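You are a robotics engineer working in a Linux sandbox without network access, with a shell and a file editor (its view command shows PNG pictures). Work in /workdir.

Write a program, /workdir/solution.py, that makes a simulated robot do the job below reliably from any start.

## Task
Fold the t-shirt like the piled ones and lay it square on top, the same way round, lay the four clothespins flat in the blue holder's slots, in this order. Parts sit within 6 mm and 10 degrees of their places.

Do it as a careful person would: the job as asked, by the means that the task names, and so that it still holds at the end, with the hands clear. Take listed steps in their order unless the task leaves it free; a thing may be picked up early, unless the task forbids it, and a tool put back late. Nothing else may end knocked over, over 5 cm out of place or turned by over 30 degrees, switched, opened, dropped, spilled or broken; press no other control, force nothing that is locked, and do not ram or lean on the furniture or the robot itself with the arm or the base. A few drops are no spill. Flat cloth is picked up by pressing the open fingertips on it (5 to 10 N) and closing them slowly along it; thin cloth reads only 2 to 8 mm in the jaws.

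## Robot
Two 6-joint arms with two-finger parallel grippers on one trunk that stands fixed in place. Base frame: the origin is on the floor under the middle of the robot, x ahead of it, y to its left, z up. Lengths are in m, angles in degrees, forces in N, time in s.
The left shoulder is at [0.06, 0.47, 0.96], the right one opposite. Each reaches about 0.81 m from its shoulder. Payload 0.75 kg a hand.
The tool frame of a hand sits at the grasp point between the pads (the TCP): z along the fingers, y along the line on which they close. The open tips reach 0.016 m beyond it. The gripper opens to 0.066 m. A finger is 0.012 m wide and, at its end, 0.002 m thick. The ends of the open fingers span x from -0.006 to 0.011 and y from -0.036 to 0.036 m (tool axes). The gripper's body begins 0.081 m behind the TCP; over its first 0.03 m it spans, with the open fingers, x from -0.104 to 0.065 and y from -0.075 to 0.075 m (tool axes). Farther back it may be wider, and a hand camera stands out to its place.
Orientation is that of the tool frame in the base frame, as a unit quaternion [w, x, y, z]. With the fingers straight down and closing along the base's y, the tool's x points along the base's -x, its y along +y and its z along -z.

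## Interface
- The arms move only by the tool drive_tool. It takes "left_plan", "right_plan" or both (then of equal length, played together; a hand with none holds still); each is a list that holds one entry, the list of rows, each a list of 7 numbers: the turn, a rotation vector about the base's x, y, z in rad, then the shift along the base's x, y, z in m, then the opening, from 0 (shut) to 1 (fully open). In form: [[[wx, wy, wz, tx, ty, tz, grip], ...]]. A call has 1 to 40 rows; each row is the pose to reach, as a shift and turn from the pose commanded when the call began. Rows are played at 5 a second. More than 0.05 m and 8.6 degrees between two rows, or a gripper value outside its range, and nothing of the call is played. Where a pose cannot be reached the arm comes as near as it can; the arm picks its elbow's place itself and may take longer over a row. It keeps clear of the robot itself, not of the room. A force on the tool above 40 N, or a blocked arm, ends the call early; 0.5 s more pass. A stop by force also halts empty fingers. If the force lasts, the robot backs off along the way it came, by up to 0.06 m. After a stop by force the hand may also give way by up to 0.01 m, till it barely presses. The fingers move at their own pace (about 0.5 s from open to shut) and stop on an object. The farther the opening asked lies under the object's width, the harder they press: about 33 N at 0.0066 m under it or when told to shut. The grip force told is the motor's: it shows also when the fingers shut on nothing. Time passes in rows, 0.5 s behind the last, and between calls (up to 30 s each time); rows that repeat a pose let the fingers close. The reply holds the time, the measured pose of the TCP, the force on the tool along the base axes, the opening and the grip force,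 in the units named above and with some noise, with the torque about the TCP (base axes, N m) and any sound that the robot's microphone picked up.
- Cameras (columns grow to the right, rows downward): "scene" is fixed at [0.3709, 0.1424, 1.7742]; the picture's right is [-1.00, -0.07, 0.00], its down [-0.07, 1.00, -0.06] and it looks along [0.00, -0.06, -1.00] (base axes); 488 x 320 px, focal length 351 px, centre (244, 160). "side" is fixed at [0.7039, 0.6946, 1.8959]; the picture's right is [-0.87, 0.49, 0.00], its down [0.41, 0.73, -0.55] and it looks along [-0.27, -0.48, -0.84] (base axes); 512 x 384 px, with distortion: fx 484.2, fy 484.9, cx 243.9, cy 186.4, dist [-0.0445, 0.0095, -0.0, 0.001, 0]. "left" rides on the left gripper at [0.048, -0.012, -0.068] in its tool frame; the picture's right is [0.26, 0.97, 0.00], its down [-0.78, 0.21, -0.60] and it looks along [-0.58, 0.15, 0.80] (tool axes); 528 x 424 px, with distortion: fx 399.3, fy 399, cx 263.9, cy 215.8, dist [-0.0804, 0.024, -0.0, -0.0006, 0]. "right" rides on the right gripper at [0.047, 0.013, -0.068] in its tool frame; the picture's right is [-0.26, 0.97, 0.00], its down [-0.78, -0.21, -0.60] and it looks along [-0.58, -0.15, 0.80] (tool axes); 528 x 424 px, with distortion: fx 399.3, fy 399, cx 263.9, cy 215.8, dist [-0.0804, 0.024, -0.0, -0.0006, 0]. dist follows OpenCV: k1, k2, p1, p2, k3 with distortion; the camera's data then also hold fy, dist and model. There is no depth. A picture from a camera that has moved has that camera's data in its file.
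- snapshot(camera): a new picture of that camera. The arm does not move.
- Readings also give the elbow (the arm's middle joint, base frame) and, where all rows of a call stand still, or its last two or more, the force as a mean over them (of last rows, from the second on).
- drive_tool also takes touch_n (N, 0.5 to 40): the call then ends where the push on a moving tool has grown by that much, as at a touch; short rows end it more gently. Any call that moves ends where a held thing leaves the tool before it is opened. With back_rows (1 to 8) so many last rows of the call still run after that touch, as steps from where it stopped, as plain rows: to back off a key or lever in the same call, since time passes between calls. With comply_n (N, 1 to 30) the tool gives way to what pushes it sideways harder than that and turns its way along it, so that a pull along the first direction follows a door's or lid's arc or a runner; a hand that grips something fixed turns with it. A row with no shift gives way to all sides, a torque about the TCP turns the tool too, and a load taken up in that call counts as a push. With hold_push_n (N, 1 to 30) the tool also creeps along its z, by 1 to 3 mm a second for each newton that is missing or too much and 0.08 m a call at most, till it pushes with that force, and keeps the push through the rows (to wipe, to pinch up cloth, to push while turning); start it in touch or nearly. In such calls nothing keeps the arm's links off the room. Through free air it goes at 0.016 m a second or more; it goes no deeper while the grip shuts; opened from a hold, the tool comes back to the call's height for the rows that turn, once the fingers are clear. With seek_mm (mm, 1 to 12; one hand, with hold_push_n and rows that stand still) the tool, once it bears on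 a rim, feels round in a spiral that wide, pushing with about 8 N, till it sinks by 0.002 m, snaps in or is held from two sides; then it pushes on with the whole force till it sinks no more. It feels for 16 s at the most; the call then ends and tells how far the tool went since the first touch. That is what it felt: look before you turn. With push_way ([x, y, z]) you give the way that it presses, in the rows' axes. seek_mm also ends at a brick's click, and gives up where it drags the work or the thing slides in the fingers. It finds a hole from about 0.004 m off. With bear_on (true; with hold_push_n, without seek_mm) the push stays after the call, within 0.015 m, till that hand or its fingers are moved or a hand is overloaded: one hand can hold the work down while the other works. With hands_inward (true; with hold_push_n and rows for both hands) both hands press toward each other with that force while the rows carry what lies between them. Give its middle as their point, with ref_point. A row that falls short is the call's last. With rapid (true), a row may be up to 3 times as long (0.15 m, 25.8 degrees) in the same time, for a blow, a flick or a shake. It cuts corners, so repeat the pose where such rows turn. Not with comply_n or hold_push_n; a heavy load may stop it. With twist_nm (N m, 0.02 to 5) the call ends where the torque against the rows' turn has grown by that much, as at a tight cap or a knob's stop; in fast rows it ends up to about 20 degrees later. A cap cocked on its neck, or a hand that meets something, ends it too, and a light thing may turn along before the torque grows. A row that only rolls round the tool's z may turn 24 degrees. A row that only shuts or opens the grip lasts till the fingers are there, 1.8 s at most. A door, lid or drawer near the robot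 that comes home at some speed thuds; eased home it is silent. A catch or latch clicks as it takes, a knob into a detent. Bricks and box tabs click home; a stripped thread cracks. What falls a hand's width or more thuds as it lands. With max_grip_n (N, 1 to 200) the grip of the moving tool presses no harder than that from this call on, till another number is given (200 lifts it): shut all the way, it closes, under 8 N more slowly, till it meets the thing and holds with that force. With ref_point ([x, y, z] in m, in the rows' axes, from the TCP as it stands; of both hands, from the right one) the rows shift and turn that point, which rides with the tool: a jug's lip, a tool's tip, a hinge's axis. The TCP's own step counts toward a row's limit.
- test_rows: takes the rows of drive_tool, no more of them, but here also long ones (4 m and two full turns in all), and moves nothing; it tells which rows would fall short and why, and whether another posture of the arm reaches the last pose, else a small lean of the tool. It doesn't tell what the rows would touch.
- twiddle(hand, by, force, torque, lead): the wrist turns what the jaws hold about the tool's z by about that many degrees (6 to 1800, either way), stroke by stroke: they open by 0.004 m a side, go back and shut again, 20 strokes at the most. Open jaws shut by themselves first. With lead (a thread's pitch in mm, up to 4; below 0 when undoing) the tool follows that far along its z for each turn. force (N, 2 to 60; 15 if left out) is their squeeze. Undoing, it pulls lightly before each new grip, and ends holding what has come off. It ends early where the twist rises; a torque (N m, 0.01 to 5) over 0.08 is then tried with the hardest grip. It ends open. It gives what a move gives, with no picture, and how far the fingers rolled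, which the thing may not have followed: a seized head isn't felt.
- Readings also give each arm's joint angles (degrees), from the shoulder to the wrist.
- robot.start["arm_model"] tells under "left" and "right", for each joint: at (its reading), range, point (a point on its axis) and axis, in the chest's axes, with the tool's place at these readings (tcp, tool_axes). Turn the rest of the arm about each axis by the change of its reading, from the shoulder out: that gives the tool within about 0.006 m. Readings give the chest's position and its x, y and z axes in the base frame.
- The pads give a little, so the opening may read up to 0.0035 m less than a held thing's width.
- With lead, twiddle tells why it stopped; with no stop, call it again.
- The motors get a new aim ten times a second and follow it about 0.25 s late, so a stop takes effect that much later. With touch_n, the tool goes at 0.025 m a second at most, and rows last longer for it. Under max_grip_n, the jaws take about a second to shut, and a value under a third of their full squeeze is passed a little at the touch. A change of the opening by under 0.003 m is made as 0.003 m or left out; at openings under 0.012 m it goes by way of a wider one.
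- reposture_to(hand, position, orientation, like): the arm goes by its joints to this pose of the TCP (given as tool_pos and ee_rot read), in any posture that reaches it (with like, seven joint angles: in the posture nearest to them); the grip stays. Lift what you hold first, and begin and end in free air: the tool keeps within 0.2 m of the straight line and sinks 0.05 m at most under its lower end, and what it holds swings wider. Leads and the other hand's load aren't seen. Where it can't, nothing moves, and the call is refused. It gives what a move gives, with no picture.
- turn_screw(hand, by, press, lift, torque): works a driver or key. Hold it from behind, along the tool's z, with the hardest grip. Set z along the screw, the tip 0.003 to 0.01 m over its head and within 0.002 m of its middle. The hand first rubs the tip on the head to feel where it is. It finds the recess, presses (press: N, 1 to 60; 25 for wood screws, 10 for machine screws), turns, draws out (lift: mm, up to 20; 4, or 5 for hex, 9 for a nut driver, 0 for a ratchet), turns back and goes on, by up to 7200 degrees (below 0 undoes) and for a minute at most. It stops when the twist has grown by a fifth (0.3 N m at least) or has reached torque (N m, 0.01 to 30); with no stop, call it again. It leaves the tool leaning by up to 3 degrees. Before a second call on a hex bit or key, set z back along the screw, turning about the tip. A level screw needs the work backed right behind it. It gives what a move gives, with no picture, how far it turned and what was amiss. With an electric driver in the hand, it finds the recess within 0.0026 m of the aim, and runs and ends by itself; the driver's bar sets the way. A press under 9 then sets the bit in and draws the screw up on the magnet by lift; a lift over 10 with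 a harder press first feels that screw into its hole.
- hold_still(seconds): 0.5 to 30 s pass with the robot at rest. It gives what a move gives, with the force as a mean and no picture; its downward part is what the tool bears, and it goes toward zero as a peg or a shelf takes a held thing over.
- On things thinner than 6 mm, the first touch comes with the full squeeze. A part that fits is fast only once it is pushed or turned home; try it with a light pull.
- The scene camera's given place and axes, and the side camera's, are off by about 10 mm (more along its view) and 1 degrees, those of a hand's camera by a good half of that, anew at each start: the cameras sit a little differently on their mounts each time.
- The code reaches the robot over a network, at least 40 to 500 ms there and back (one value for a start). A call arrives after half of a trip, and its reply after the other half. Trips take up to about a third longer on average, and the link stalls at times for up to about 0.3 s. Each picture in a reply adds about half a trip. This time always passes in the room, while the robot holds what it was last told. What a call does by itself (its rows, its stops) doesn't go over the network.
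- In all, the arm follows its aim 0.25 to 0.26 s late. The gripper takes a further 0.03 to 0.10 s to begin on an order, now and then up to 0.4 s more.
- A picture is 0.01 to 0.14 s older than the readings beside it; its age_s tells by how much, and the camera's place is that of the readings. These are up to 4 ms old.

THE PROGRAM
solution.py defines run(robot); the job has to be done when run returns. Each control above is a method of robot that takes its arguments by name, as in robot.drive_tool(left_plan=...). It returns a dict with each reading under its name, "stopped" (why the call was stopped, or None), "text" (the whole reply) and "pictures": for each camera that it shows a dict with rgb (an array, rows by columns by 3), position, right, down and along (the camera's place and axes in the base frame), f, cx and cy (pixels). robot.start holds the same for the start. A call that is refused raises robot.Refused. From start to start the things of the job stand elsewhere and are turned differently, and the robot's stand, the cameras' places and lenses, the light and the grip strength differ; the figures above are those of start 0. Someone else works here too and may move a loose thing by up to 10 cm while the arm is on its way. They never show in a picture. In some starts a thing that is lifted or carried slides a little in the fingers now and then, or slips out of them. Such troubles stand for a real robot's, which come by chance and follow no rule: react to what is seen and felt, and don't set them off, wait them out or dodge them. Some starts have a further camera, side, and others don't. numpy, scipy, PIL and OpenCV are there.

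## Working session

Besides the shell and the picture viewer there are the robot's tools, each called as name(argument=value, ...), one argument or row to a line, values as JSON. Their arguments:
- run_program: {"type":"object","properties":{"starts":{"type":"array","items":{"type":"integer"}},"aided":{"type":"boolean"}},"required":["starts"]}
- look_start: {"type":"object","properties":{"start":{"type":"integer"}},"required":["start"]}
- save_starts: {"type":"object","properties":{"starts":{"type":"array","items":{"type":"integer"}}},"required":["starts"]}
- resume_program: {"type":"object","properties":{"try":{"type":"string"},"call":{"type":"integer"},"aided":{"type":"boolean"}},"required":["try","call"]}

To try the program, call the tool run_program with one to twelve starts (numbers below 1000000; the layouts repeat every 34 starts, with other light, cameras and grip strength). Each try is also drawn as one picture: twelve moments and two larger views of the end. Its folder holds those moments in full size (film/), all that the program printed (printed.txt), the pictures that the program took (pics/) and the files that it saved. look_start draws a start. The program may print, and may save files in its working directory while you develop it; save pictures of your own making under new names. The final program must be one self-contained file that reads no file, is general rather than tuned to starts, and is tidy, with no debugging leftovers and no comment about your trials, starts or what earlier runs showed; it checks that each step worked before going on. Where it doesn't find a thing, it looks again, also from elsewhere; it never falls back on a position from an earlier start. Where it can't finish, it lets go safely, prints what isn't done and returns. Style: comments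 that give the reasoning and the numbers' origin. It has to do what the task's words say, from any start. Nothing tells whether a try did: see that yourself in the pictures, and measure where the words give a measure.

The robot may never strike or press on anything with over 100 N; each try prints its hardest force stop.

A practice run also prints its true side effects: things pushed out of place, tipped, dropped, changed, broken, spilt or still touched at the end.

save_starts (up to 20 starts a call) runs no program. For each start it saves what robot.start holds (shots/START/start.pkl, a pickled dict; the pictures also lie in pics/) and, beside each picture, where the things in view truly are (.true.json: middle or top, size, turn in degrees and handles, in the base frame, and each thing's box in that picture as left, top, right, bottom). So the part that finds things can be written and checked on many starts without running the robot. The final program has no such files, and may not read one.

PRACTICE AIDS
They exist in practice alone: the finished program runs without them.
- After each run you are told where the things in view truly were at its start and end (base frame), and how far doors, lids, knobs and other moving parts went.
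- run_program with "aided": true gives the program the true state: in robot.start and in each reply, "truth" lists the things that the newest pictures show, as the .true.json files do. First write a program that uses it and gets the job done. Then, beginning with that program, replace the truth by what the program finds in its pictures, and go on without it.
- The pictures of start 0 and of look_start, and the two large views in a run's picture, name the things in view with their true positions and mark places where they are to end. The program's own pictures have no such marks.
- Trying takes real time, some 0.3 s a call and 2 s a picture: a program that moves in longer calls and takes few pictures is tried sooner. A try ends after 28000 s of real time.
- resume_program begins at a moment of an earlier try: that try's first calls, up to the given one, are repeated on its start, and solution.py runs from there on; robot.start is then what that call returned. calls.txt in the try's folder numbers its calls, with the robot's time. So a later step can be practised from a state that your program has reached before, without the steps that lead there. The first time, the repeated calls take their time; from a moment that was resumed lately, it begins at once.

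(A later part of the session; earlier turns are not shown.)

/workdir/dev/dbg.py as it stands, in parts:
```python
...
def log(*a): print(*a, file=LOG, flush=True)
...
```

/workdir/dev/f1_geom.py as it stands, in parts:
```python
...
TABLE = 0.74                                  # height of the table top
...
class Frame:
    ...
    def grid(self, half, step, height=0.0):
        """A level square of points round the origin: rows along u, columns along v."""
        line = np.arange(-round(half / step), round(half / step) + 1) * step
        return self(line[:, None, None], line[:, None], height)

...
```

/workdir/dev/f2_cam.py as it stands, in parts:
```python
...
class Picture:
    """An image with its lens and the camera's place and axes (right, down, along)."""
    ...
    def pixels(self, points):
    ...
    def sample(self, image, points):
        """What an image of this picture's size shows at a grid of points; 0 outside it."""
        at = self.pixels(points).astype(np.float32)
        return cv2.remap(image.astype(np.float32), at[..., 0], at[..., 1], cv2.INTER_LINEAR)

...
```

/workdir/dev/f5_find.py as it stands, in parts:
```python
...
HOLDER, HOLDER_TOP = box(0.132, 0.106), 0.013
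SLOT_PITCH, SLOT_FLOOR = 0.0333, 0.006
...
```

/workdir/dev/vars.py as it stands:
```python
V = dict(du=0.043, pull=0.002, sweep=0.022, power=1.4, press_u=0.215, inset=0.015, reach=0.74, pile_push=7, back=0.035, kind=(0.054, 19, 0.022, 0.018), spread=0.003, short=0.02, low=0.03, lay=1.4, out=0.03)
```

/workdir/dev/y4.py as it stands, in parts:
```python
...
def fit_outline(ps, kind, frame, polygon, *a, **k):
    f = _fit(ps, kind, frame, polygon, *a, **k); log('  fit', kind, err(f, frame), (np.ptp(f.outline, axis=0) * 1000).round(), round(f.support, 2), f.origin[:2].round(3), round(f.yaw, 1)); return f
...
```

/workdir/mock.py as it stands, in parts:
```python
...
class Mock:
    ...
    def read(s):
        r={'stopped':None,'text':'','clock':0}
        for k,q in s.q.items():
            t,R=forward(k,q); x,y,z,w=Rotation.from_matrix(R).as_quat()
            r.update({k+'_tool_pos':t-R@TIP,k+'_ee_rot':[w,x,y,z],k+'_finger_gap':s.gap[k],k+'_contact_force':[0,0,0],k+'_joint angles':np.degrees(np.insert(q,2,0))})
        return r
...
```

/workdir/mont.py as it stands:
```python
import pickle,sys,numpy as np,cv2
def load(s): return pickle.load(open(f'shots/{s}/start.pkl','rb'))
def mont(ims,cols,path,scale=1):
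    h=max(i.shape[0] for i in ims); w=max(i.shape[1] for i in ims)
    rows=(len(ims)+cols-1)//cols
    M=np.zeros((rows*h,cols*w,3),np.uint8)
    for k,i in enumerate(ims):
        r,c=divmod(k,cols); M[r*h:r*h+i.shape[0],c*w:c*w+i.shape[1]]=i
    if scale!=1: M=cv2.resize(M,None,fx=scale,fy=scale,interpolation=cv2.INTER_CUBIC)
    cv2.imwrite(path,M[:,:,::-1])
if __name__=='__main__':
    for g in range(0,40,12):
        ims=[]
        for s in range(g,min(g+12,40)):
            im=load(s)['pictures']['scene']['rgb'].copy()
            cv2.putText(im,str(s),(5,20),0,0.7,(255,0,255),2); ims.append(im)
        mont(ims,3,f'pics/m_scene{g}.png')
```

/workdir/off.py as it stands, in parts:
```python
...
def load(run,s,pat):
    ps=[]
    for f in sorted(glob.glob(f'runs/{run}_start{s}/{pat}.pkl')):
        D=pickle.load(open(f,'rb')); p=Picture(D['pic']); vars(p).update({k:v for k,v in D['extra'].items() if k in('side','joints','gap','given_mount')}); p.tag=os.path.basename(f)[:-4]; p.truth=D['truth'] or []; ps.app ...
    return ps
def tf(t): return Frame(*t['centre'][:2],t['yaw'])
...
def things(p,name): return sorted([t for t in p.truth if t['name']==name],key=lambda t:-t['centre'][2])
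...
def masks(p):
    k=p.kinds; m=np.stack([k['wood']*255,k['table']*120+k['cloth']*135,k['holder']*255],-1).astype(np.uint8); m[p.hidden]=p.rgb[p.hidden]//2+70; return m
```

```bash
cd /workdir; cat show.py; cat mock.py; cat mockall.sh; cat lay.py
```

```text
"""show.py run tag[,tag..] [starts..]: rectified views around the shirt"""
from scipy.spatial.transform import Rotation as Rot
import sys,glob,pickle,os,numpy as np,cv2
exec(open('dev/cam.py').read())
from mont import mont
run,tags=sys.argv[1],sys.argv[2].split(',')
dirs=[f'runs/{run}_start{s}' for s in sys.argv[3:]] or sorted(glob.glob(f'runs/{run}_*'))
res=float(os.environ.get('RES',0.0015)); W=float(os.environ.get('W',0.29)); L=float(os.environ.get('L',0.27)); Z=float(os.environ.get('Z',0.745))
ims=[]
for d in dirs:
  for tag in tags:
    f=f'{d}/{tag}.pkl'
    if not os.path.exists(f): ims.append(np.zeros((10,10,3),np.uint8)); continue
    D=pickle.load(open(f,'rb'))
    if os.environ.get('RAW'):
        im=cv2.resize(D['pic']['rgb'],None,fx=float(os.environ['RAW']),fy=float(os.environ['RAW']),interpolation=cv2.INTER_AREA)
    else:
        sh=[t for t in D['truth'] or [] if t['name']=='orange t-shirt']
        c=sh[0]['centre'] if sh else D.get('at',[0.53,0.28])
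        im=ortho(D['pic'],Z,(c[0]-L,c[0]+L),(c[1]-W,c[1]+W),res)
    cv2.putText(im,d.split('start')[1]+' '+tag,(3,14),0,0.5,(255,0,255),1); ims.append(im)
mont(ims,int(os.environ.get('C',4)),'pics/a.png')
"""mock.py layouts.. : runs the final parts on an ideal robot with flat drawn things; reports joint limits and clearances"""
import sys,glob,pickle,traceback,os
for f in sorted(glob.glob('dev/f[1-8]*.py')): exec(open(f).read())
import lay
np.set_printoptions(suppress=True,linewidth=170,precision=3,legacy='1.25')
exec(open('dev/vars.py').read())
def mark(job,tag,F):
    if tag=='holder' and os.environ.get('DBG'): print([(F.local(p.origin)*1000).round() for p in M.pins],len(job.loose)); cv2.imwrite('pics/b.png',M.last[...,::-1])
ST=pickle.load(open('shots/0/start.pkl','rb'))
BODY=np.array([[x,y,z] for x in np.linspace(-.104,.065,9) for y in np.linspace(-.075,.075,7) for z in(-.081,-.111) if abs(x)<.035 or abs(y)<.035])-TIP
class Mock:
    def __init__(s,l):
        s.start=ST; s.q={k:np.radians(ST[k+'_joint angles'])[[0,1,3,4,5,6]] for k in SHOULDER}; s.cmd={k:forward(k,s.q[k]) for k in SHOULDER}
        s.gap={k:.066 for k in SHOULDER}; s.cloth=(l['S'],SHIRT); s.pile=l['P']; s.holder=frame_at(l['holder'][0]['centre'],l['holder'][0]['yaw'])
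        s.pins=[frame_at(t['centre'],t['yaw']) for t in l['pins']]; s.held=None; s.stage='C'; s.worst={}; s.calls=s.pics=s.rows=0
        s.mount={}
        for k in SHOULDER:
            p=Picture(ST['pictures'][k]); w,x,y,z=ST[k+'_ee_rot']; R=Rotation.from_quat([x,y,z,w]).as_matrix(); s.mount[k]=R.T@(p.place-ST[k+'_tool_pos']),R.T@p.axes
    def note(s,key,v):
        k=(s.stage,key); s.worst[k]=max(s.worst.get(k,-9e9),v)
    def read(s):
        r={'stopped':None,'text':'','clock':0}
        for k,q in s.q.items():
            t,R=forward(k,q); x,y,z,w=Rotation.from_matrix(R).as_quat()
            r.update({k+'_tool_pos':t-R@TIP,k+'_ee_rot':[w,x,y,z],k+'_finger_gap':s.gap[k],k+'_contact_force':[0,0,0],k+'_joint angles':np.degrees(np.insert(q,2,0))})
        return r
    def drive_tool(s,left_plan=None,right_plan=None,**o):
        s.calls+=1; plans={k:np.array(p[0]) for k,p in(('left',left_plan),('right',right_plan)) if p}; n=len(next(iter(plans.values()))); assert n<=40; s.rows+=n; c0=dict(s.cmd)
        for i in range(n):
            for k,rows in plans.items():
                row=rows[i]; prev=rows[i-1] if i else np.zeros(7); assert 0<=row[6]<=1,row
                assert np.linalg.norm(row[3:6]-prev[3:6])<=.05 and np.degrees(np.linalg.norm(rotvec(turn(row[:3])@turn(prev[:3]).T)))<=8.6
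                t0,R0=c0[k]; R=turn(row[:3])@R0; t=t0-R0@TIP+row[3:6]+R@TIP; s.cmd[k]=t,R
                g=inverse(k,t,R,s.q[k]); q=np.clip(s.q[k],g-DEAD_BAND,g+DEAD_BAND); step=np.degrees(abs(q-s.q[k]).max()); s.q[k]=q; d=np.degrees(q); t,R=forward(k,q); K=k[0]
                if abs(d[5])>170: s.note(K+'J7',abs(d[5]))
                if d[1]>70: s.note(K+'J2',d[1])
                if abs(d[3])>150: s.note(K+'J5',abs(d[3]))
                if abs(d[4])>110: s.note(K+'J6',abs(d[4]))
                if step>22: s.note(K+'step',step)
                if np.linalg.norm(t-s.cmd[k][0])>.02: s.note(K+'short',np.linalg.norm(t-s.cmd[k][0])*1000)
                B=t+BODY@R.T; low=B[:,2].min()-TABLE
                if low<.015: s.note(K+'low',-low*1000)
                if t[0]<.255 and t[2]<.9: s.note(K+'near',-t[0]*1000)
                if row[6]<.02 and s.gap[k]>.02 or (row[6]<.02 and s.gap[k]>0.0136):
                    p=nearest(s.pins,t,.012) if k=='right' and t[2]<.76 else None
                    if p: s.held=p; s.pins.remove(p); s.rel=(R.T@(p.origin-t),R.T@p.u); s.gap[k]=.0135
                    else: s.gap[k]=.004
                elif row[6]>=.02:
                    s.gap[k]=row[6]*.066
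                    if k=='right' and s.held: s.pins.append(frame_at(t+R@s.rel[0],heading_of(R@s.rel[1]))); s.held=None
            (tl,Rl),(tr,Rr)=(forward(k,s.q[k]) for k in('left','right'))
            if np.linalg.norm(tl-tr)<.35:
                G=BODY
                dd=np.linalg.norm((tl+G@Rl.T)[:,None]-(tr+G@Rr.T),axis=-1).min()
                if dd<.03: s.note('hands',-dd*1000)
        if os.environ.get('Q')==s.stage: print(n,*[np.degrees(s.q[k]).round().astype(int) for k in plans],*[forward(k,s.q[k])[0].round(2) for k in plans])
        return s.read()
    def snapshot(s,camera):
        s.pics+=1; d=dict(ST['pictures'][camera])
        if camera!='scene':
            t,R=forward(camera,s.q[camera]); A=R@s.mount[camera][1]; d.update(position=t+R@(s.mount[camera][0]-TIP),right=A[:,0],down=A[:,1],along=A[:,2])
        p=Picture(d); im=np.zeros_like(p.rgb)+np.uint8([190,190,140])
        def draw(F,P,h,c):
            pts=np.concatenate([np.linspace(a,b,12) for a,b in zip(P,np.roll(P,-1,0))]); W=F(pts[:,:1],pts[:,1:],h)
            if ((W-p.place)@p.axes[:,2]).min()>.02: cv2.fillPoly(im,[(p.pixels(W)*16).astype(np.int32)],c,cv2.LINE_AA,4)
        draw(*s.cloth,.003,(200,110,40)); draw(s.pile,PILE,.03,(200,110,40))
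        for h in(.001,.013): draw(s.holder,HOLDER,h,(40,70,140))
        for q in s.pins: draw(q,PIN,.008 if apart(q.origin,s.holder.origin)>.07 else .014,(190,155,90))
        if camera!='scene':
            m=cv2.erode(finger_mask(p,s.mount[camera],s.gap[camera]).astype(np.uint8),np.ones((9,9),np.uint8)); im[m>0]=20
        d['rgb']=im; s.last=im; return {**s.read(),'pictures':{camera:d}}
def after(cls,name,fn):
    f=getattr(cls,name)
    def g(self,*a):
        r=f(self,*a); fn(self,*a); return r
    setattr(cls,name,g)
after(Folding,'lay_over',lambda self,e,p,side: setattr(M,'cloth',(M.cloth[0],HALF_FOLDED if side>0 else STRIP)))
_slide=slide
def slide(arm,st,*a):
    _slide(arm,st,*a)
    if arm.side=='right': M.pile=frame_at(M.pile.origin+st[-1].origin-st[0].origin,M.pile.yaw); return
    F,P=M.cloth; M.cloth=st[-1].shifted(*st[0].local(F.origin),F.yaw-st[0].yaw),P
after(Folding,'carry_hem',lambda self,h,top,half: setattr(M,'cloth',(top.shifted(HEM_ADVANCE-.055,0),PILE)))
after(Folding,'carry_bundle',lambda self,*a: setattr(M,'cloth',(Frame(2,2,0),PILE)))
if os.environ.get('DBG'):
    _ch=Pins.check_holder
    def ch(self):
        f,a=_ch(self); print(len(f),[(self.holder.local(p.origin).round(3),round(p.yaw-self.holder.yaw)) for p in a],self.holder.origin-M.holder.origin); return f,a
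    Pins.check_holder=ch
LL=lay.layouts()
for k in map(int,sys.argv[1:]) if sys.argv[1:] else range(34):
    l=LL[k]
    if l['P'] is None or len(l['pins'])<4 or not l['holder']: print(k,'incomplete'); continue
    M=Mock(l); rd=M.read(); L,R=Arm(M,'left',rd),Arm(M,'right',rd); info=[]
    try:
        if os.environ.get('FULL'):
            S=survey_shirt(M,L,R); M.stage='S'; P,H,pins=survey_table(R,S)
        else:
            L.mount,R.mount=M.mount['left'],M.mount['right']; S,P,H,pins=l['S'],l['P'],M.holder,list(M.pins); R.park(); L.park()
        F,K=Folding(L,R,S,P,H),Pins(R,S,H,pins); before=list(M.pins)
        M.stage='K'; K.clear_away(F.work_areas(),P); R.park(); info+=['parked',sum(p not in before for p in M.pins),'left in',[round(c*1000) for p in M.pins if (c:=min(signed_distance(np.array([p(u,0)[:2] for u in(-.045,0,.045)]),a).min() for a in F.work_areas()))<0],'y',round(F.strip_place.origin[1],2),'lay',F.laying_place().origin[:2].round(2),round(apart(F.laying_place().origin,P.origin),2)]
        if os.environ.get('KONLY'): raise Unfinished
        M.stage='L'; F.fold_side(S,1); M.stage='D'; S1=F.bring_in_right_cuff(S); M.stage='R'; F.fold_side(S1,-1)
        M.stage='H'; B=F.fold_hem(*F.bring_in_strip(S1)); M.stage='T'; B=F.turn_round(B); M.stage='M'; F.move_pile(F.laying_place(),PILE_TOP); M.stage='Y'; F.lay_on_pile(B); M.stage='B'; F.move_pile(P,.062)
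        if os.environ.get('FULL'): M.stage='P'; K.fill_holder(); R.park()
    except Unfinished as e: info.append(str(e))
    except Exception as e: info.append(traceback.format_exc()[-500:]); cv2.imwrite('pics/a.png',M.last[...,::-1])
    print(k,*info,M.calls,M.pics,M.rows,{a+':'+b:round(v) for (a,b),v in M.worst.items()},flush=True)
(python3 mock.py $(seq 0 16) & python3 mock.py $(seq 17 33); wait) | sort -n | cut -c1-200
import json,glob,numpy as np
exec(open('dev/f1_geom.py').read())
def layouts():
    out={}
    for s in range(40):
        th={}
        for f in glob.glob(f'shots/{s}/pics/*.true.json'):
            d=json.load(open(f)); d=d['things'] if isinstance(d,dict) and 'things' in d else d
            for t in d:
                if 'centre' in t: th[(t['name'],tuple(t['centre']))]=t
        o=out.setdefault(s%34,{}); o.update(th)
    res={}
    for k,th in out.items():
        T=list(th.values()); g=lambda n:[t for t in T if t['name']==n]
        sh=g('orange t-shirt')[0]; oc=np.array(sh['own_corners']); o=(oc[0]+oc[1])/2
        pl=g('folded orange t-shirt'); P=None
        if pl: p=max(pl,key=lambda t:t['centre'][2]); P=Frame(*p['centre'][:2],wrap(p['yaw']+90))
        res[k]=dict(S=Frame(o[0],o[1],heading_of(np.array(sh['neck'])-o)),P=P,pins=g('clothespin'),holder=g('blue holder'),all=T)
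    return res
if __name__=='__main__':
    for k,l in sorted(layouts().items()):
        S,P=l['S'],l['P']
        if P is None: print(k,'nopile',S.origin[:2].round(2)); continue
        r=lambda s,p:np.linalg.norm((p-SHOULDER[s])[:2])
        print(f"{k:2d} hem {S.origin[0]:.2f} {S.origin[1]:.2f} {S.yaw:3.0f} pile {P.origin[0]:.2f} {P.origin[1]:5.2f} {P.yaw:3.0f} | R side u=.09/.05/0: {r('right',P(.09,-.09)):.2f} {r('right',P(.05,-.09)):.2f} {r('right',P(0,-.09)):.2f} farmid {r('right',P(.11,0)):.2f} | L far {r('left',P(.1,.07)):.2f} near {r('left',P(-.11,.07)):.2f} | pinsmaxy {max(p['centre'][1] for p in l['pins'])-S.origin[1]:.2f} n{len(l['pins'])}")
```

```bash
cd /workdir && cp -r dev old/dev024 && ls runs/024_start3 | tr '\n' ' ' && cat runs/024_start3/log.txt | cut -c1-230 | tail -62
```

```text
C0.pkl C1.pkl C10.pkl C2.pkl C3.pkl C4.pkl C5.pkl C6.pkl C7.pkl C8.pkl C9.pkl D0.pkl D1.pkl E0.pkl E1.pkl E2.pkl E3.pkl E4.pkl E5.pkl E6.pkl E7.pkl H0.pkl H1.pkl H2.pkl H3.pkl K0.pkl K1.pkl L0.pkl L1.pkl L2.pkl M0.pkl M1.pkl M2.pkl M3.pkl R0.pkl R1.pkl R2.pkl S0.pkl S1.pkl S2.pkl S3.pkl S4.pkl T0.pkl T1.pkl T2.pkl Y0.pkl Y1.pkl Y2.pkl calls.txt down.pkl film film.png hung.pkl joints.pkl laid.pkl log.txt pics printed.txt solution.py top.pkl   pic H2 left
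  edge 1.0
pinch True t=232.7 l tip=[18.8 -2.8 10.1] z=[ 0.1  -0.59 -0.8 ] q=[  23.   27.  132.   95.   32. -152.] F=[-3.8  1.4  9. ] gap=0.0065 
  pic H3 right
  edge -3.0
pinch True t=239.2 r tip=[9.2 7.7 8.5] z=[ 0.19  0.58 -0.79] q=[ 62.  51.  75.  21.  16. -34.] F=[-2.3 -5.4  7.7] gap=0.0061 
>> top [(-7, -39, 249), (-6, 65, 247), (193, -43, 10), (181, 70, 18), (251, 15, 2)] 0.31 266
top t=243.0 l tip=[ -4.9  59.9 249.8] z=[ 0.06 -0.55 -0.83] q=[ 38. -15. 123.  34.  52. -58.] F=[ 0.1  0.  -1.7] gap=0.0042 
top t=243.0 r tip=[  3.4 -57.3 240.9] z=[-0.09  0.54 -0.83] q=[ 58.  28.  68.  28.  58. -44.] F=[ 1.  -0.4 -2.2] gap=0.003 
>> down [(192, -42, 33), (208, 61, 21), (194, -42, 5), (182, 68, 14), (250, 15, 2)] 0.25 54
down t=248.1 l tip=[209.4  56.1  26.5] z=[ 0.06 -0.57 -0.82] q=[  17.   38.   97.   56.   43. -103.] F=[-4.2  0.8  3. ] gap=0.0042 
down t=248.1 r tip=[202.6 -58.   30.5] z=[ 0.22  0.69 -0.69] q=[ 46.  62.  51.  44.  27. -72.] F=[1.3 1.3 1.6] gap=0.003 
   SHORT right 0.031 [ 0.32 -0.49  1.02]  []
== T
  pic T0 left
  fit cloth (-2.4, 12.3, np.float64(1.4)) [214. 178.] 0.54 [0.437 0.158] 8.6
  pic T1 left
  fit cloth (-18.3, -9.9, np.float64(-18.9)) [224. 178.] 0.56 [0.447 0.169] 173.1
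  pic T2 left
  fit cloth (-4.0, -1.1, np.float64(-2.6)) [223. 181.] 0.53 [0.435 0.157] 189.4
== M
  pic M0 right
  pic M1 right
  fit cloth (0.2, -1.0, np.float64(0.1)) [221. 183.] 0.88 [ 0.618 -0.207] 17.0
   SHORT right 0.026 [ 0.568 -0.126  0.82 ]  []
  pic M2 right
  pic M3 right
  fit cloth (8.5, -6.5, np.float64(-0.7)) [221. 183.] 0.89 [ 0.57  -0.123] 16.2
pile (8.5, -6.5, np.float64(-0.6)) (5.4, 1.7, np.float64(1.2))
== Y
  pic Y0 left
  fit cloth (1.5, -0.1, np.float64(-0.3)) [223. 182.] 0.54 [0.435 0.157] 189.1
  fit cloth (1.1, -0.8, np.float64(-0.7)) [449. 192.] 0.34 [0.339 0.143] 188.3
  pic Y1 left
  edge -5.5
pinch True t=367.1 l tip=[28.9 -1.1  6.1] z=[ 0.13 -0.3  -0.95] q=[  33.   26.  123.   37.   20. -153.] F=[-3.1  3.6  8.8] gap=0.0053 
  pic Y2 right
  edge -3.5
pinch True t=373.4 r tip=[33.8 -0.5  6.4] z=[ 0.04  0.34 -0.94] q=[  55.   62.   47.   14.   52. -120.] F=[-4.2 -7.   6.3] gap=0.0065 
>> hung [(-111, 36, 237), (-123, -48, 260), (-130, 48, 209), (-131, -50, 191), (-181, 1, 221)] 0.1 280
hung t=382.1 l tip=[-131.1   65.2  246.9] z=[ 0.41 -0.42 -0.81] q=[ 59.  45.  39.  -6.  62. -11.] F=[-4.4  8.9 -2.7] gap=0.0034 
hung t=382.1 r tip=[-128.1  -64.9  258.7] z=[ 0.1   0.59 -0.8 ] q=[ 17.   9.  95.  41.  61. -99.] F=[ 4.4  1.5 -0.4] gap=0.0061 
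>> laid [(38, 30, 44), (63, -67, 59), (24, 50, 63), (-4, -42, 66), (82, -5, 59)] 0.21 105
laid t=389.4 l tip=[55.9 71.2 70.1] z=[ 0.54 -0.53 -0.66] q=[41. 64. 43.  8. 26. 59.] F=[ 1.6 -1.2  0.1] gap=0.0034 
laid t=389.4 r tip=[ 46.8 -68.9  67.8] z=[ 0.1   0.67 -0.73] q=[ 14.  59.  50.  49.  59. -20.] F=[-7.7 -2.5  1. ] gap=0.0046 
   SHORT left 0.023 [0.32 0.49 1.02]  []
== E
  pic E0 right
  pic E1 right
  fit cloth (-3.4, -2.1, np.float64(1.2)) [221. 183.] 0.57 [ 0.567 -0.126] 17.4
   SHORT right 0.021 [ 0.616 -0.196  0.82 ]  []
  pic E2 right
  pic E3 right
  fit cloth (-3.9, 22.8, np.float64(-1.2)) [221. 183.] 0.58 [ 0.607 -0.186] 16.2
  pic E4 right
  pic E5 right
  fit cloth (-3.8, 23.3, np.float64(-0.2)) [221. 183.] 0.52 [ 0.607 -0.185] 16.0
  pic E6 right
  pic E7 right
  fit cloth (-4.3, 22.6, np.float64(-0.4)) [221. 183.] 0.53 [ 0.607 -0.186] 15.6
>> end [(46, 37, 53), (62, -49, 51), (23, 53, 57), (-6, -34, 59), (78, 2, 46)] 0.23 85
pile (-5.7, 24.0, np.float64(-1.8))
```

```bash
cd /workdir && C=4 RAW=0.75 python3 show.py 024 E0 && python3 -c "
import pickle,json
D=pickle.load(open('runs/024_start3/E0.pkl','rb'))
for t in D['truth']: print(json.dumps(t)[:900])
"
```

```text
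{"name": "orange t-shirt", "centre": [0.555, -0.141, 0.805], "corners": [[0.458, -0.096, 0.792], [0.515, -0.244, 0.819], [0.661, -0.192, 0.803], [0.61, -0.019, 0.79]], "top_z": 0.836, "own_corners": [[0.597, -0.084, 0.784], [0.65, -0.167, 0.794], [0.573, -0.07, 0.799], [0.577, -0.165, 0.806]], "lies_open": 0.23, "neck": [0.641, -0.107, 0.784]}
{"name": "blue holder", "centre": [0.382, -0.278, 0.746], "size": [0.132, 0.106, 0.013], "yaw": -179.0, "tilt": 0, "foot_top_z": [0.74, 0.753]}
{"name": "clothespin", "centre": [0.299, -0.152, 0.748], "size": [0.084, 0.016, 0.016], "yaw": 86.0, "tilt": 0, "foot_top_z": [0.74, 0.756]}
{"name": "clothespin", "centre": [0.26, -0.214, 0.748], "size": [0.084, 0.016, 0.016], "yaw": 98.0, "tilt": 0, "foot_top_z": [0.74, 0.756]}
{"name": "clothespin", "centre": [0.332, -0.046, 0.748], "size": [0.084, 0.016, 0.016], "yaw": -66.0, "tilt": 0, "foot_top_z": [0.74, 0.756]}
{"name": "clothespin", "centre": [0.361, -0.148, 0.748], "size": [0.084, 0.016, 0.016], "yaw": 90.0, "tilt": 0, "foot_top_z": [0.74, 0.756]}
{"name": "folded orange t-shirt", "centre": [0.565, -0.126, 0.771], "size": [0.189, 0.229, 0.021], "yaw": -75.0, "tilt": 0, "foot_top_z": [0.761, 0.782]}
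{"name": "mustard pot", "centre": [0.347, 0.579, 0.757], "size": [0.035, 0.035, 0.034], "yaw": 90.0, "tilt": 0, "foot_top_z": [0.74, 0.774]}
{"name": "pepper pot", "centre": [0.307, 0.634, 0.768], "size": [0.03, 0.03, 0.057], "yaw": 90.0, "tilt": 0, "foot_top_z": [0.74, 0.797]}
{"name": "salt pot", "centre": [0.382, 0.634, 0.768], "size": [0.03, 0.03, 0.057], "yaw": 90.0, "tilt": 0, "foot_top_z": [0.74, 0.797]}
{"name": "folded orange t-shirt", "centre": [0.577, -0.117, 0.75], "size": [0.189, 0.229, 0.021], "yaw": -77.0, "tilt": 0, "foot_top_z": [0.738, 0.762]}
{"name": "egg spoon", "centre": [0.345, 0.685, 0.748], "size": [0.022, 0.105, 0.016], "yaw": -88.0, "tilt": 0, "foot_top_z": [0.74, 0.756]}
{"name": "egg spoon", "centre": [0.345, 0.734, 0.748], "size": [0.022, 0.105, 0.016], "yaw": -92.0, "tilt": 0, "foot_top_z": [0.74, 0.756]}
```

View /workdir/pics/a.png

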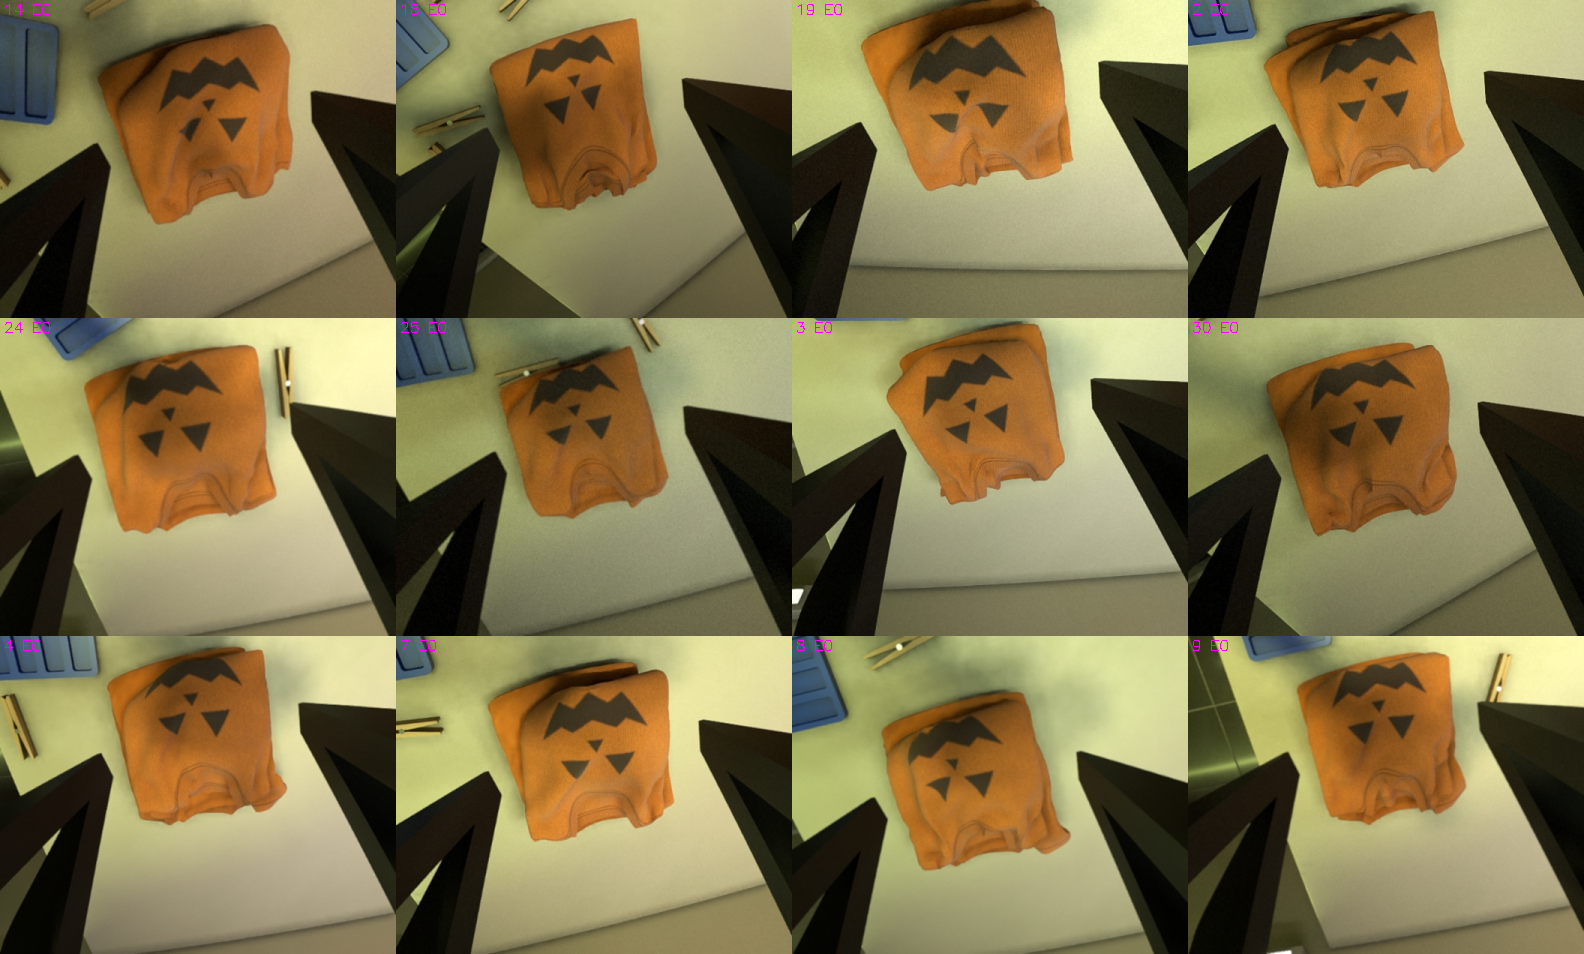

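View /workdir/runs/024_start3/film.png

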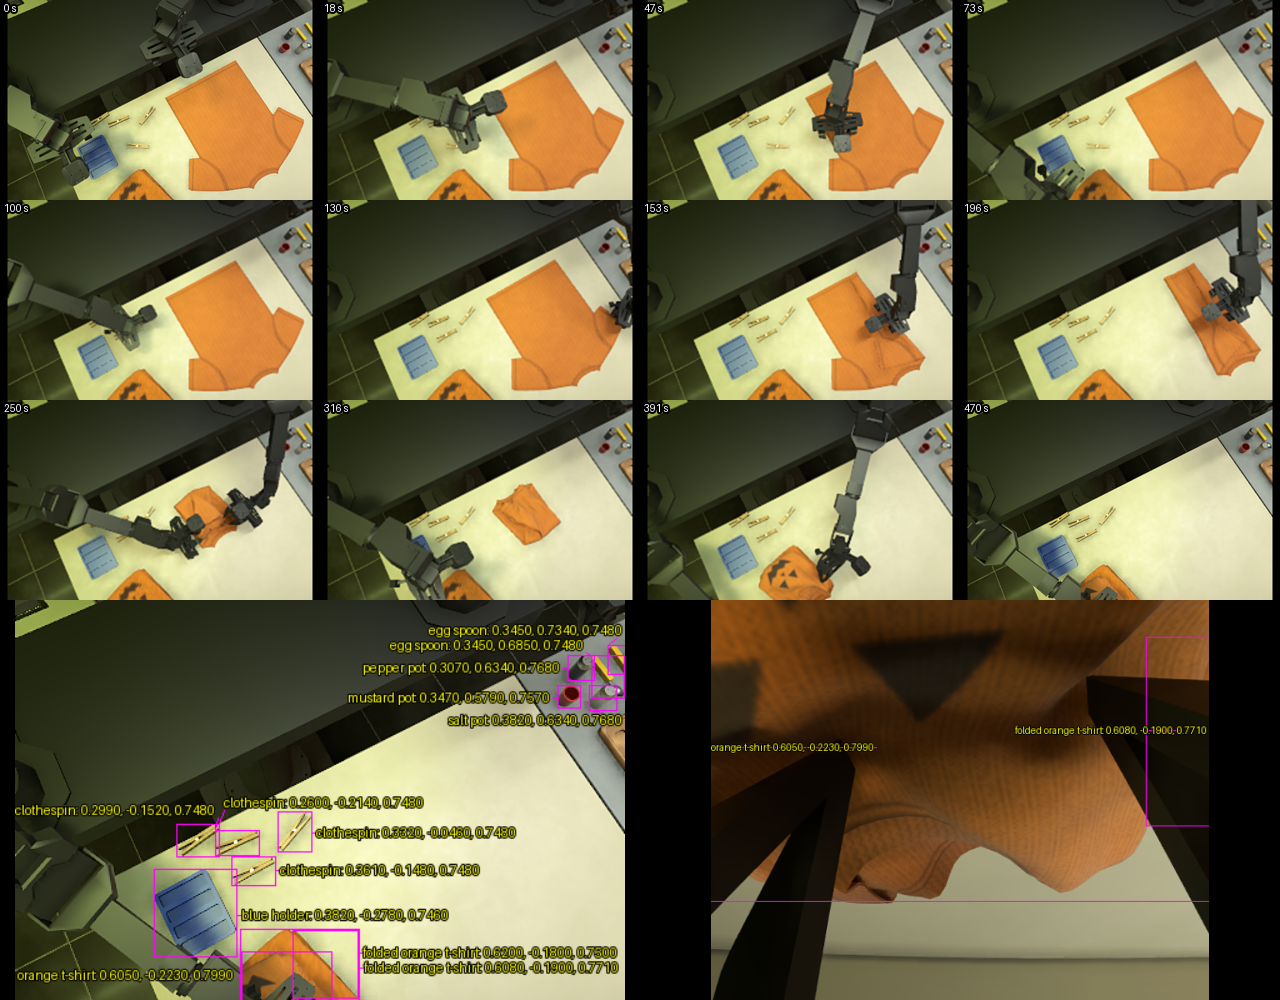

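```bash
cd /workdir && ls -d runs/021_* | tr '\n' ' '; for s in 2 7 4 9; do echo "--- $s"; sed -n '/== P/,$p' runs/021_start$s/log.txt | grep -v '  pic\|fit holder' | sed 's/np.float64//g' | cut -c1-220 | head -16; done
```

```text
runs/021_start18 runs/021_start19 runs/021_start2 runs/021_start24 runs/021_start3 runs/021_start30 runs/021_start4 runs/021_start7 runs/021_start8 runs/021_start9 --- 2
== P
holder (-0.3, 2.4, (-1.0)) []
pick [ 0.547 -0.281] [-2.   0.   3.8] 0.0137
holder (-0.3, 0.5, (-1.0)) [((2.0, -48.0, 0.0), 0.754)]
pick [ 0.353 -0.103] [-1.7 -0.   3.6] 0.0137
holder (-0.7, 1.7, (-0.2)) [((1.3, -16.0, -1.0), 0.754), ((0.8, -48.0, 1.0), 0.754)]
pick [ 0.419 -0.074] [-0.7 -0.   4.7] 0.0137
holder (0.3, 1.3, (-0.3)) [((1.3, -16.0, -1.0), 0.754), ((0.8, -48.0, 1.0), 0.754), ((-0.3, 16.0, -2.0), 0.754)]
pick [ 0.342 -0.023] [1.3 0.  5.7] 0.0137
holder (-0.4, 1.8, (-0.4)) [((1.3, -16.0, -1.0), 0.754), ((0.8, -48.0, 1.0), 0.754), ((-0.3, 16.0, -2.0), 0.754), ((2.1, 49.0, 0.0), 0.754)]
--- 7
== P
holder (0.5, 1.6, (0.2)) []
pick [ 0.504 -0.281] None 0.0339
holder (0.4, 2.1, (0.0)) []
pick [ 0.341 -0.137] [-2.2 -0.   4.5] 0.0138
holder (-0.4, 2.3, (0.1)) [((-2.0, 49.0, 0.0), 0.754)]
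pick [ 0.404 -0.136] [1.7 0.  5.9] 0.0141
holder (-0.4, 2.0, (0.0)) [((-2.0, 49.0, 1.0), 0.754), ((0.0, 20.0, -1.0), 0.754)]
pick [ 0.413 -0.024] [-0.7  0.   4.3] 0.0141
holder (-0.1, 2.3, (-0.3)) [((-1.0, 49.0, 0.0), 0.754), ((-1.0, -16.0, -1.0), 0.754), ((0.0, 16.0, -2.0), 0.754)]
pick [ 0.477 -0.228] [2.4 0.  6.5] 0.0141
holder (-0.7, 1.9, (-0.1)) [((-2.0, 49.0, 0.0), 0.754), ((-1.0, -16.0, -1.0), 0.754), ((0.0, -49.0, 1.0), 0.754), ((0.0, 17.0, -2.0), 0.754)]
--- 4
== P
holder (-0.8, 1.5, (0.1)) []
pick [ 0.332 -0.198] [-0.2  0.   3.9] 0.0138
holder (-141.3, -264.6, (-43.9)) []
pick [ 0.489 -0.358] [1.9 0.  5.6] 0.0138
holder (-141.3, -264.6, (-43.9)) []
pick [ 0.348 -0.092] [ 2.7 -0.   4.9] 0.0135
holder (-141.3, -264.6, (-43.9)) []
pick [ 0.393 -0.083] [ 3.  -0.   4.6] 0.0138
holder (-141.3, -264.6, (-43.9)) []
holder (-141.3, -264.6, (-43.9)) []
holder (-141.3, -264.6, (-43.9)) []
holder (-141.3, -264.6, (-43.9)) []
holder (-141.3, -264.6, (-43.9)) []
holder (-141.3, -264.6, (-43.9)) []
holder (-141.3, -264.6, (-43.9)) []
--- 9
== P
holder (-2.2, 1.5, (0.4)) []
pick [ 0.253 -0.108] [-0.8  0.   5.4] 0.0133
holder (-2.4, 1.5, (0.9)) [((0.2, -47.0, 1.0), 0.754)]
pick [ 0.269 -0.031] [ 2.5 -0.   6.5] 0.0133
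holder (-2.9, 1.1, (1.6)) [((3.8, -14.1, 0.0), 0.758), ((0.2, -47.0, 1.0), 0.754)]
pick [ 0.368 -0.029] None 0.0659
holder (-3.0, 0.8, (1.7)) [((3.8, -14.1, 0.0), 0.758), ((0.2, -47.0, 1.0), 0.754)]
pick [0.437 0.001] None 0.0659
holder (-2.8, 1.1, (1.6)) [((3.8, -14.1, 0.0), 0.758), ((0.2, -47.0, 1.0), 0.754)]
pick [ 0.414 -0.063] None 0.0659
holder (-3.0, 0.5, (1.2)) [((3.8, -14.1, 0.0), 0.758), ((0.2, -47.0, 1.0), 0.754)]
pick [ 0.414 -0.064] None 0.0659
holder (-3.4, 1.0, (1.2)) [((3.8, -14.1, 0.0), 0.758), ((0.2, -47.0, 1.0), 0.754)]
pick [ 0.414 -0.064] None 0.0659
holder (-2.4, 1.0, (1.1)) [((3.8, -14.1, 0.0), 0.758), ((0.2, -47.0, 1.0), 0.754)]
```

```bash
cd /workdir && cat > t.py <<'E'
exec(open('off.py').read())
ims=[]
for s,tags in ((7,['P0','P1','P2','P8']),(4,['P0','P2','P4','P6'])):
    for t in tags:
        ps=load('021',s,t)
        if ps: im=ps[0].rgb.copy(); cv2.putText(im,f'{s} {t}',(3,14),0,0.5,(255,0,255),1); ims.append(cv2.resize(im,None,fx=.75,fy=.75,interpolation=cv2.INTER_AREA))
mont(ims,4,'pics/a.png')
E
python3 t.py; cat mont.py
```

```text
import pickle,sys,numpy as np,cv2
def load(s): return pickle.load(open(f'shots/{s}/start.pkl','rb'))
def mont(ims,cols,path,scale=1):
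    h=max(i.shape[0] for i in ims); w=max(i.shape[1] for i in ims)
    rows=(len(ims)+cols-1)//cols
    M=np.zeros((rows*h,cols*w,3),np.uint8)
    for k,i in enumerate(ims):
        r,c=divmod(k,cols); M[r*h:r*h+i.shape[0],c*w:c*w+i.shape[1]]=i
    if scale!=1: M=cv2.resize(M,None,fx=scale,fy=scale,interpolation=cv2.INTER_CUBIC)
    cv2.imwrite(path,M[:,:,::-1])
if __name__=='__main__':
    for g in range(0,40,12):
        ims=[]
        for s in range(g,min(g+12,40)):
            im=load(s)['pictures']['scene']['rgb'].copy()
            cv2.putText(im,str(s),(5,20),0,0.7,(255,0,255),2); ims.append(im)
        mont(ims,3,f'pics/m_scene{g}.png')
```

View /workdir/pics/a.png

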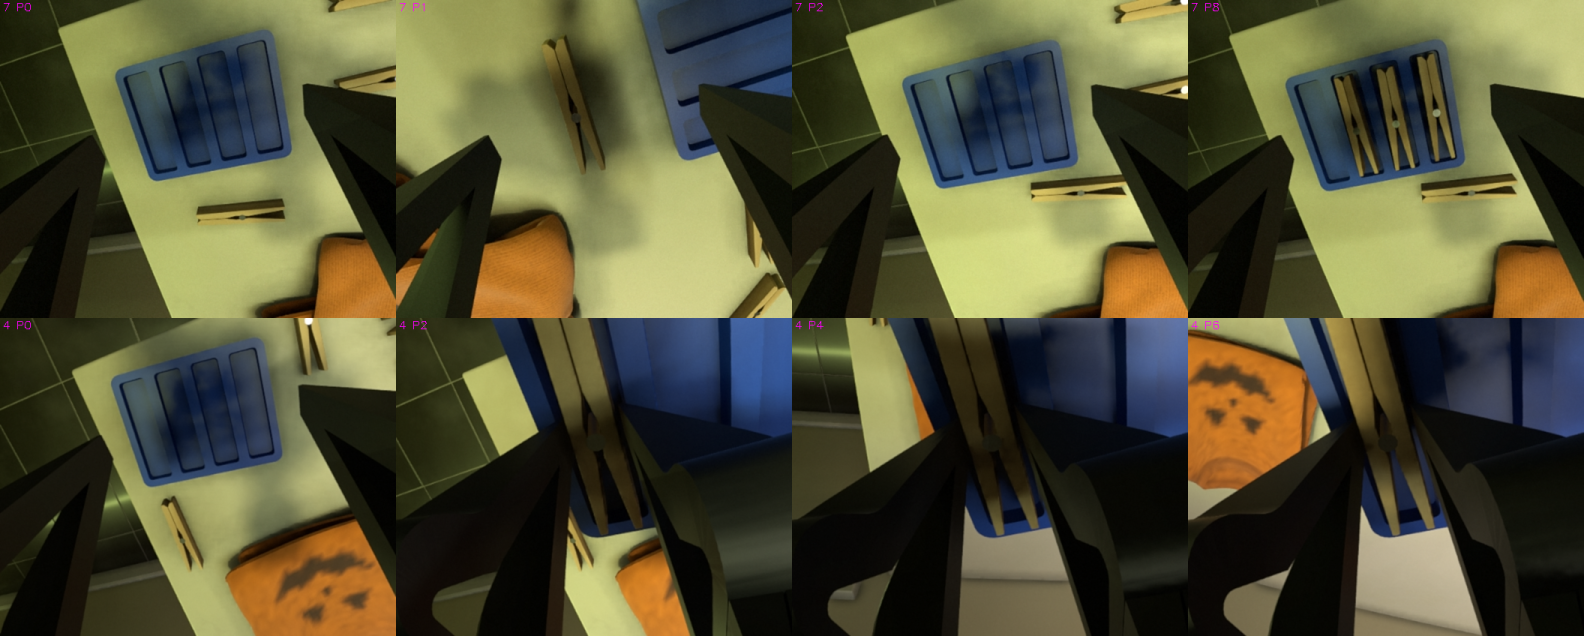

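```bash
cd /workdir && cat > t.py <<'E'
exec(open('off.py').read())
ims=[]
for s in (9,3,8,18):
    lines=open(f'runs/021_start{s}/log.txt').read().split('== P')[1].split('\n')
    last=None; n=0; seen=set()
    for l in lines:
        if l.startswith('  pic'): last=l.split()[1]
        if l.startswith('pick') and 'None' in l and n<3:
            xy=np.array(l[6:l.index(']')].split(),float)
            key=tuple((xy*50).round())
            if key in seen: continue
            seen.add(key)
            D=pickle.load(open(f'runs/021_start{s}/{last}.pkl','rb')); p=Picture(D['pic']); p.hidden=D['extra']['hidden']
            im=p.rgb.copy(); c=p.pixels(np.r_[xy,TABLE+.008]); cv2.circle(im,tuple(c.astype(int).tolist()),6,(255,0,255),2)
            cv2.putText(im,f'{s} {last}',(3,14),0,0.5,(255,0,255),1); n+=1
            ims+=[cv2.resize(x,None,fx=.5,fy=.5,interpolation=cv2.INTER_AREA) for x in (im,masks(p))]
mont(ims,6,'pics/a.png')
ims=[]
for s,t in ((7,'P0'),(4,'P0'),(9,'P0')):
    p=load('021',s,t)[0]; H=fit_outline([p],'holder',tf(things(p,'blue holder')[0]),HOLDER,[0.001,HOLDER_TOP])
    g=H.grid(0.075,0.0003,0.013); im=np.stack([p.sample(p.rgb[...,k],g) for k in range(3)],-1); im=np.clip(im*1.6,0,255).astype(np.uint8)
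    for u in (-1.5,-.5,.5,1.5):
        for a in (-.011,.011):
            for b in (-.046,0,.046): cv2.circle(im,(int(250+b/.0003),int(250+(u*SLOT_PITCH+a)/.0003)),1,(255,0,0),-1)
    ims.append(im)
mont(ims,3,'pics/b.png')
E
python3 t.py
```

```text
(no output)
```

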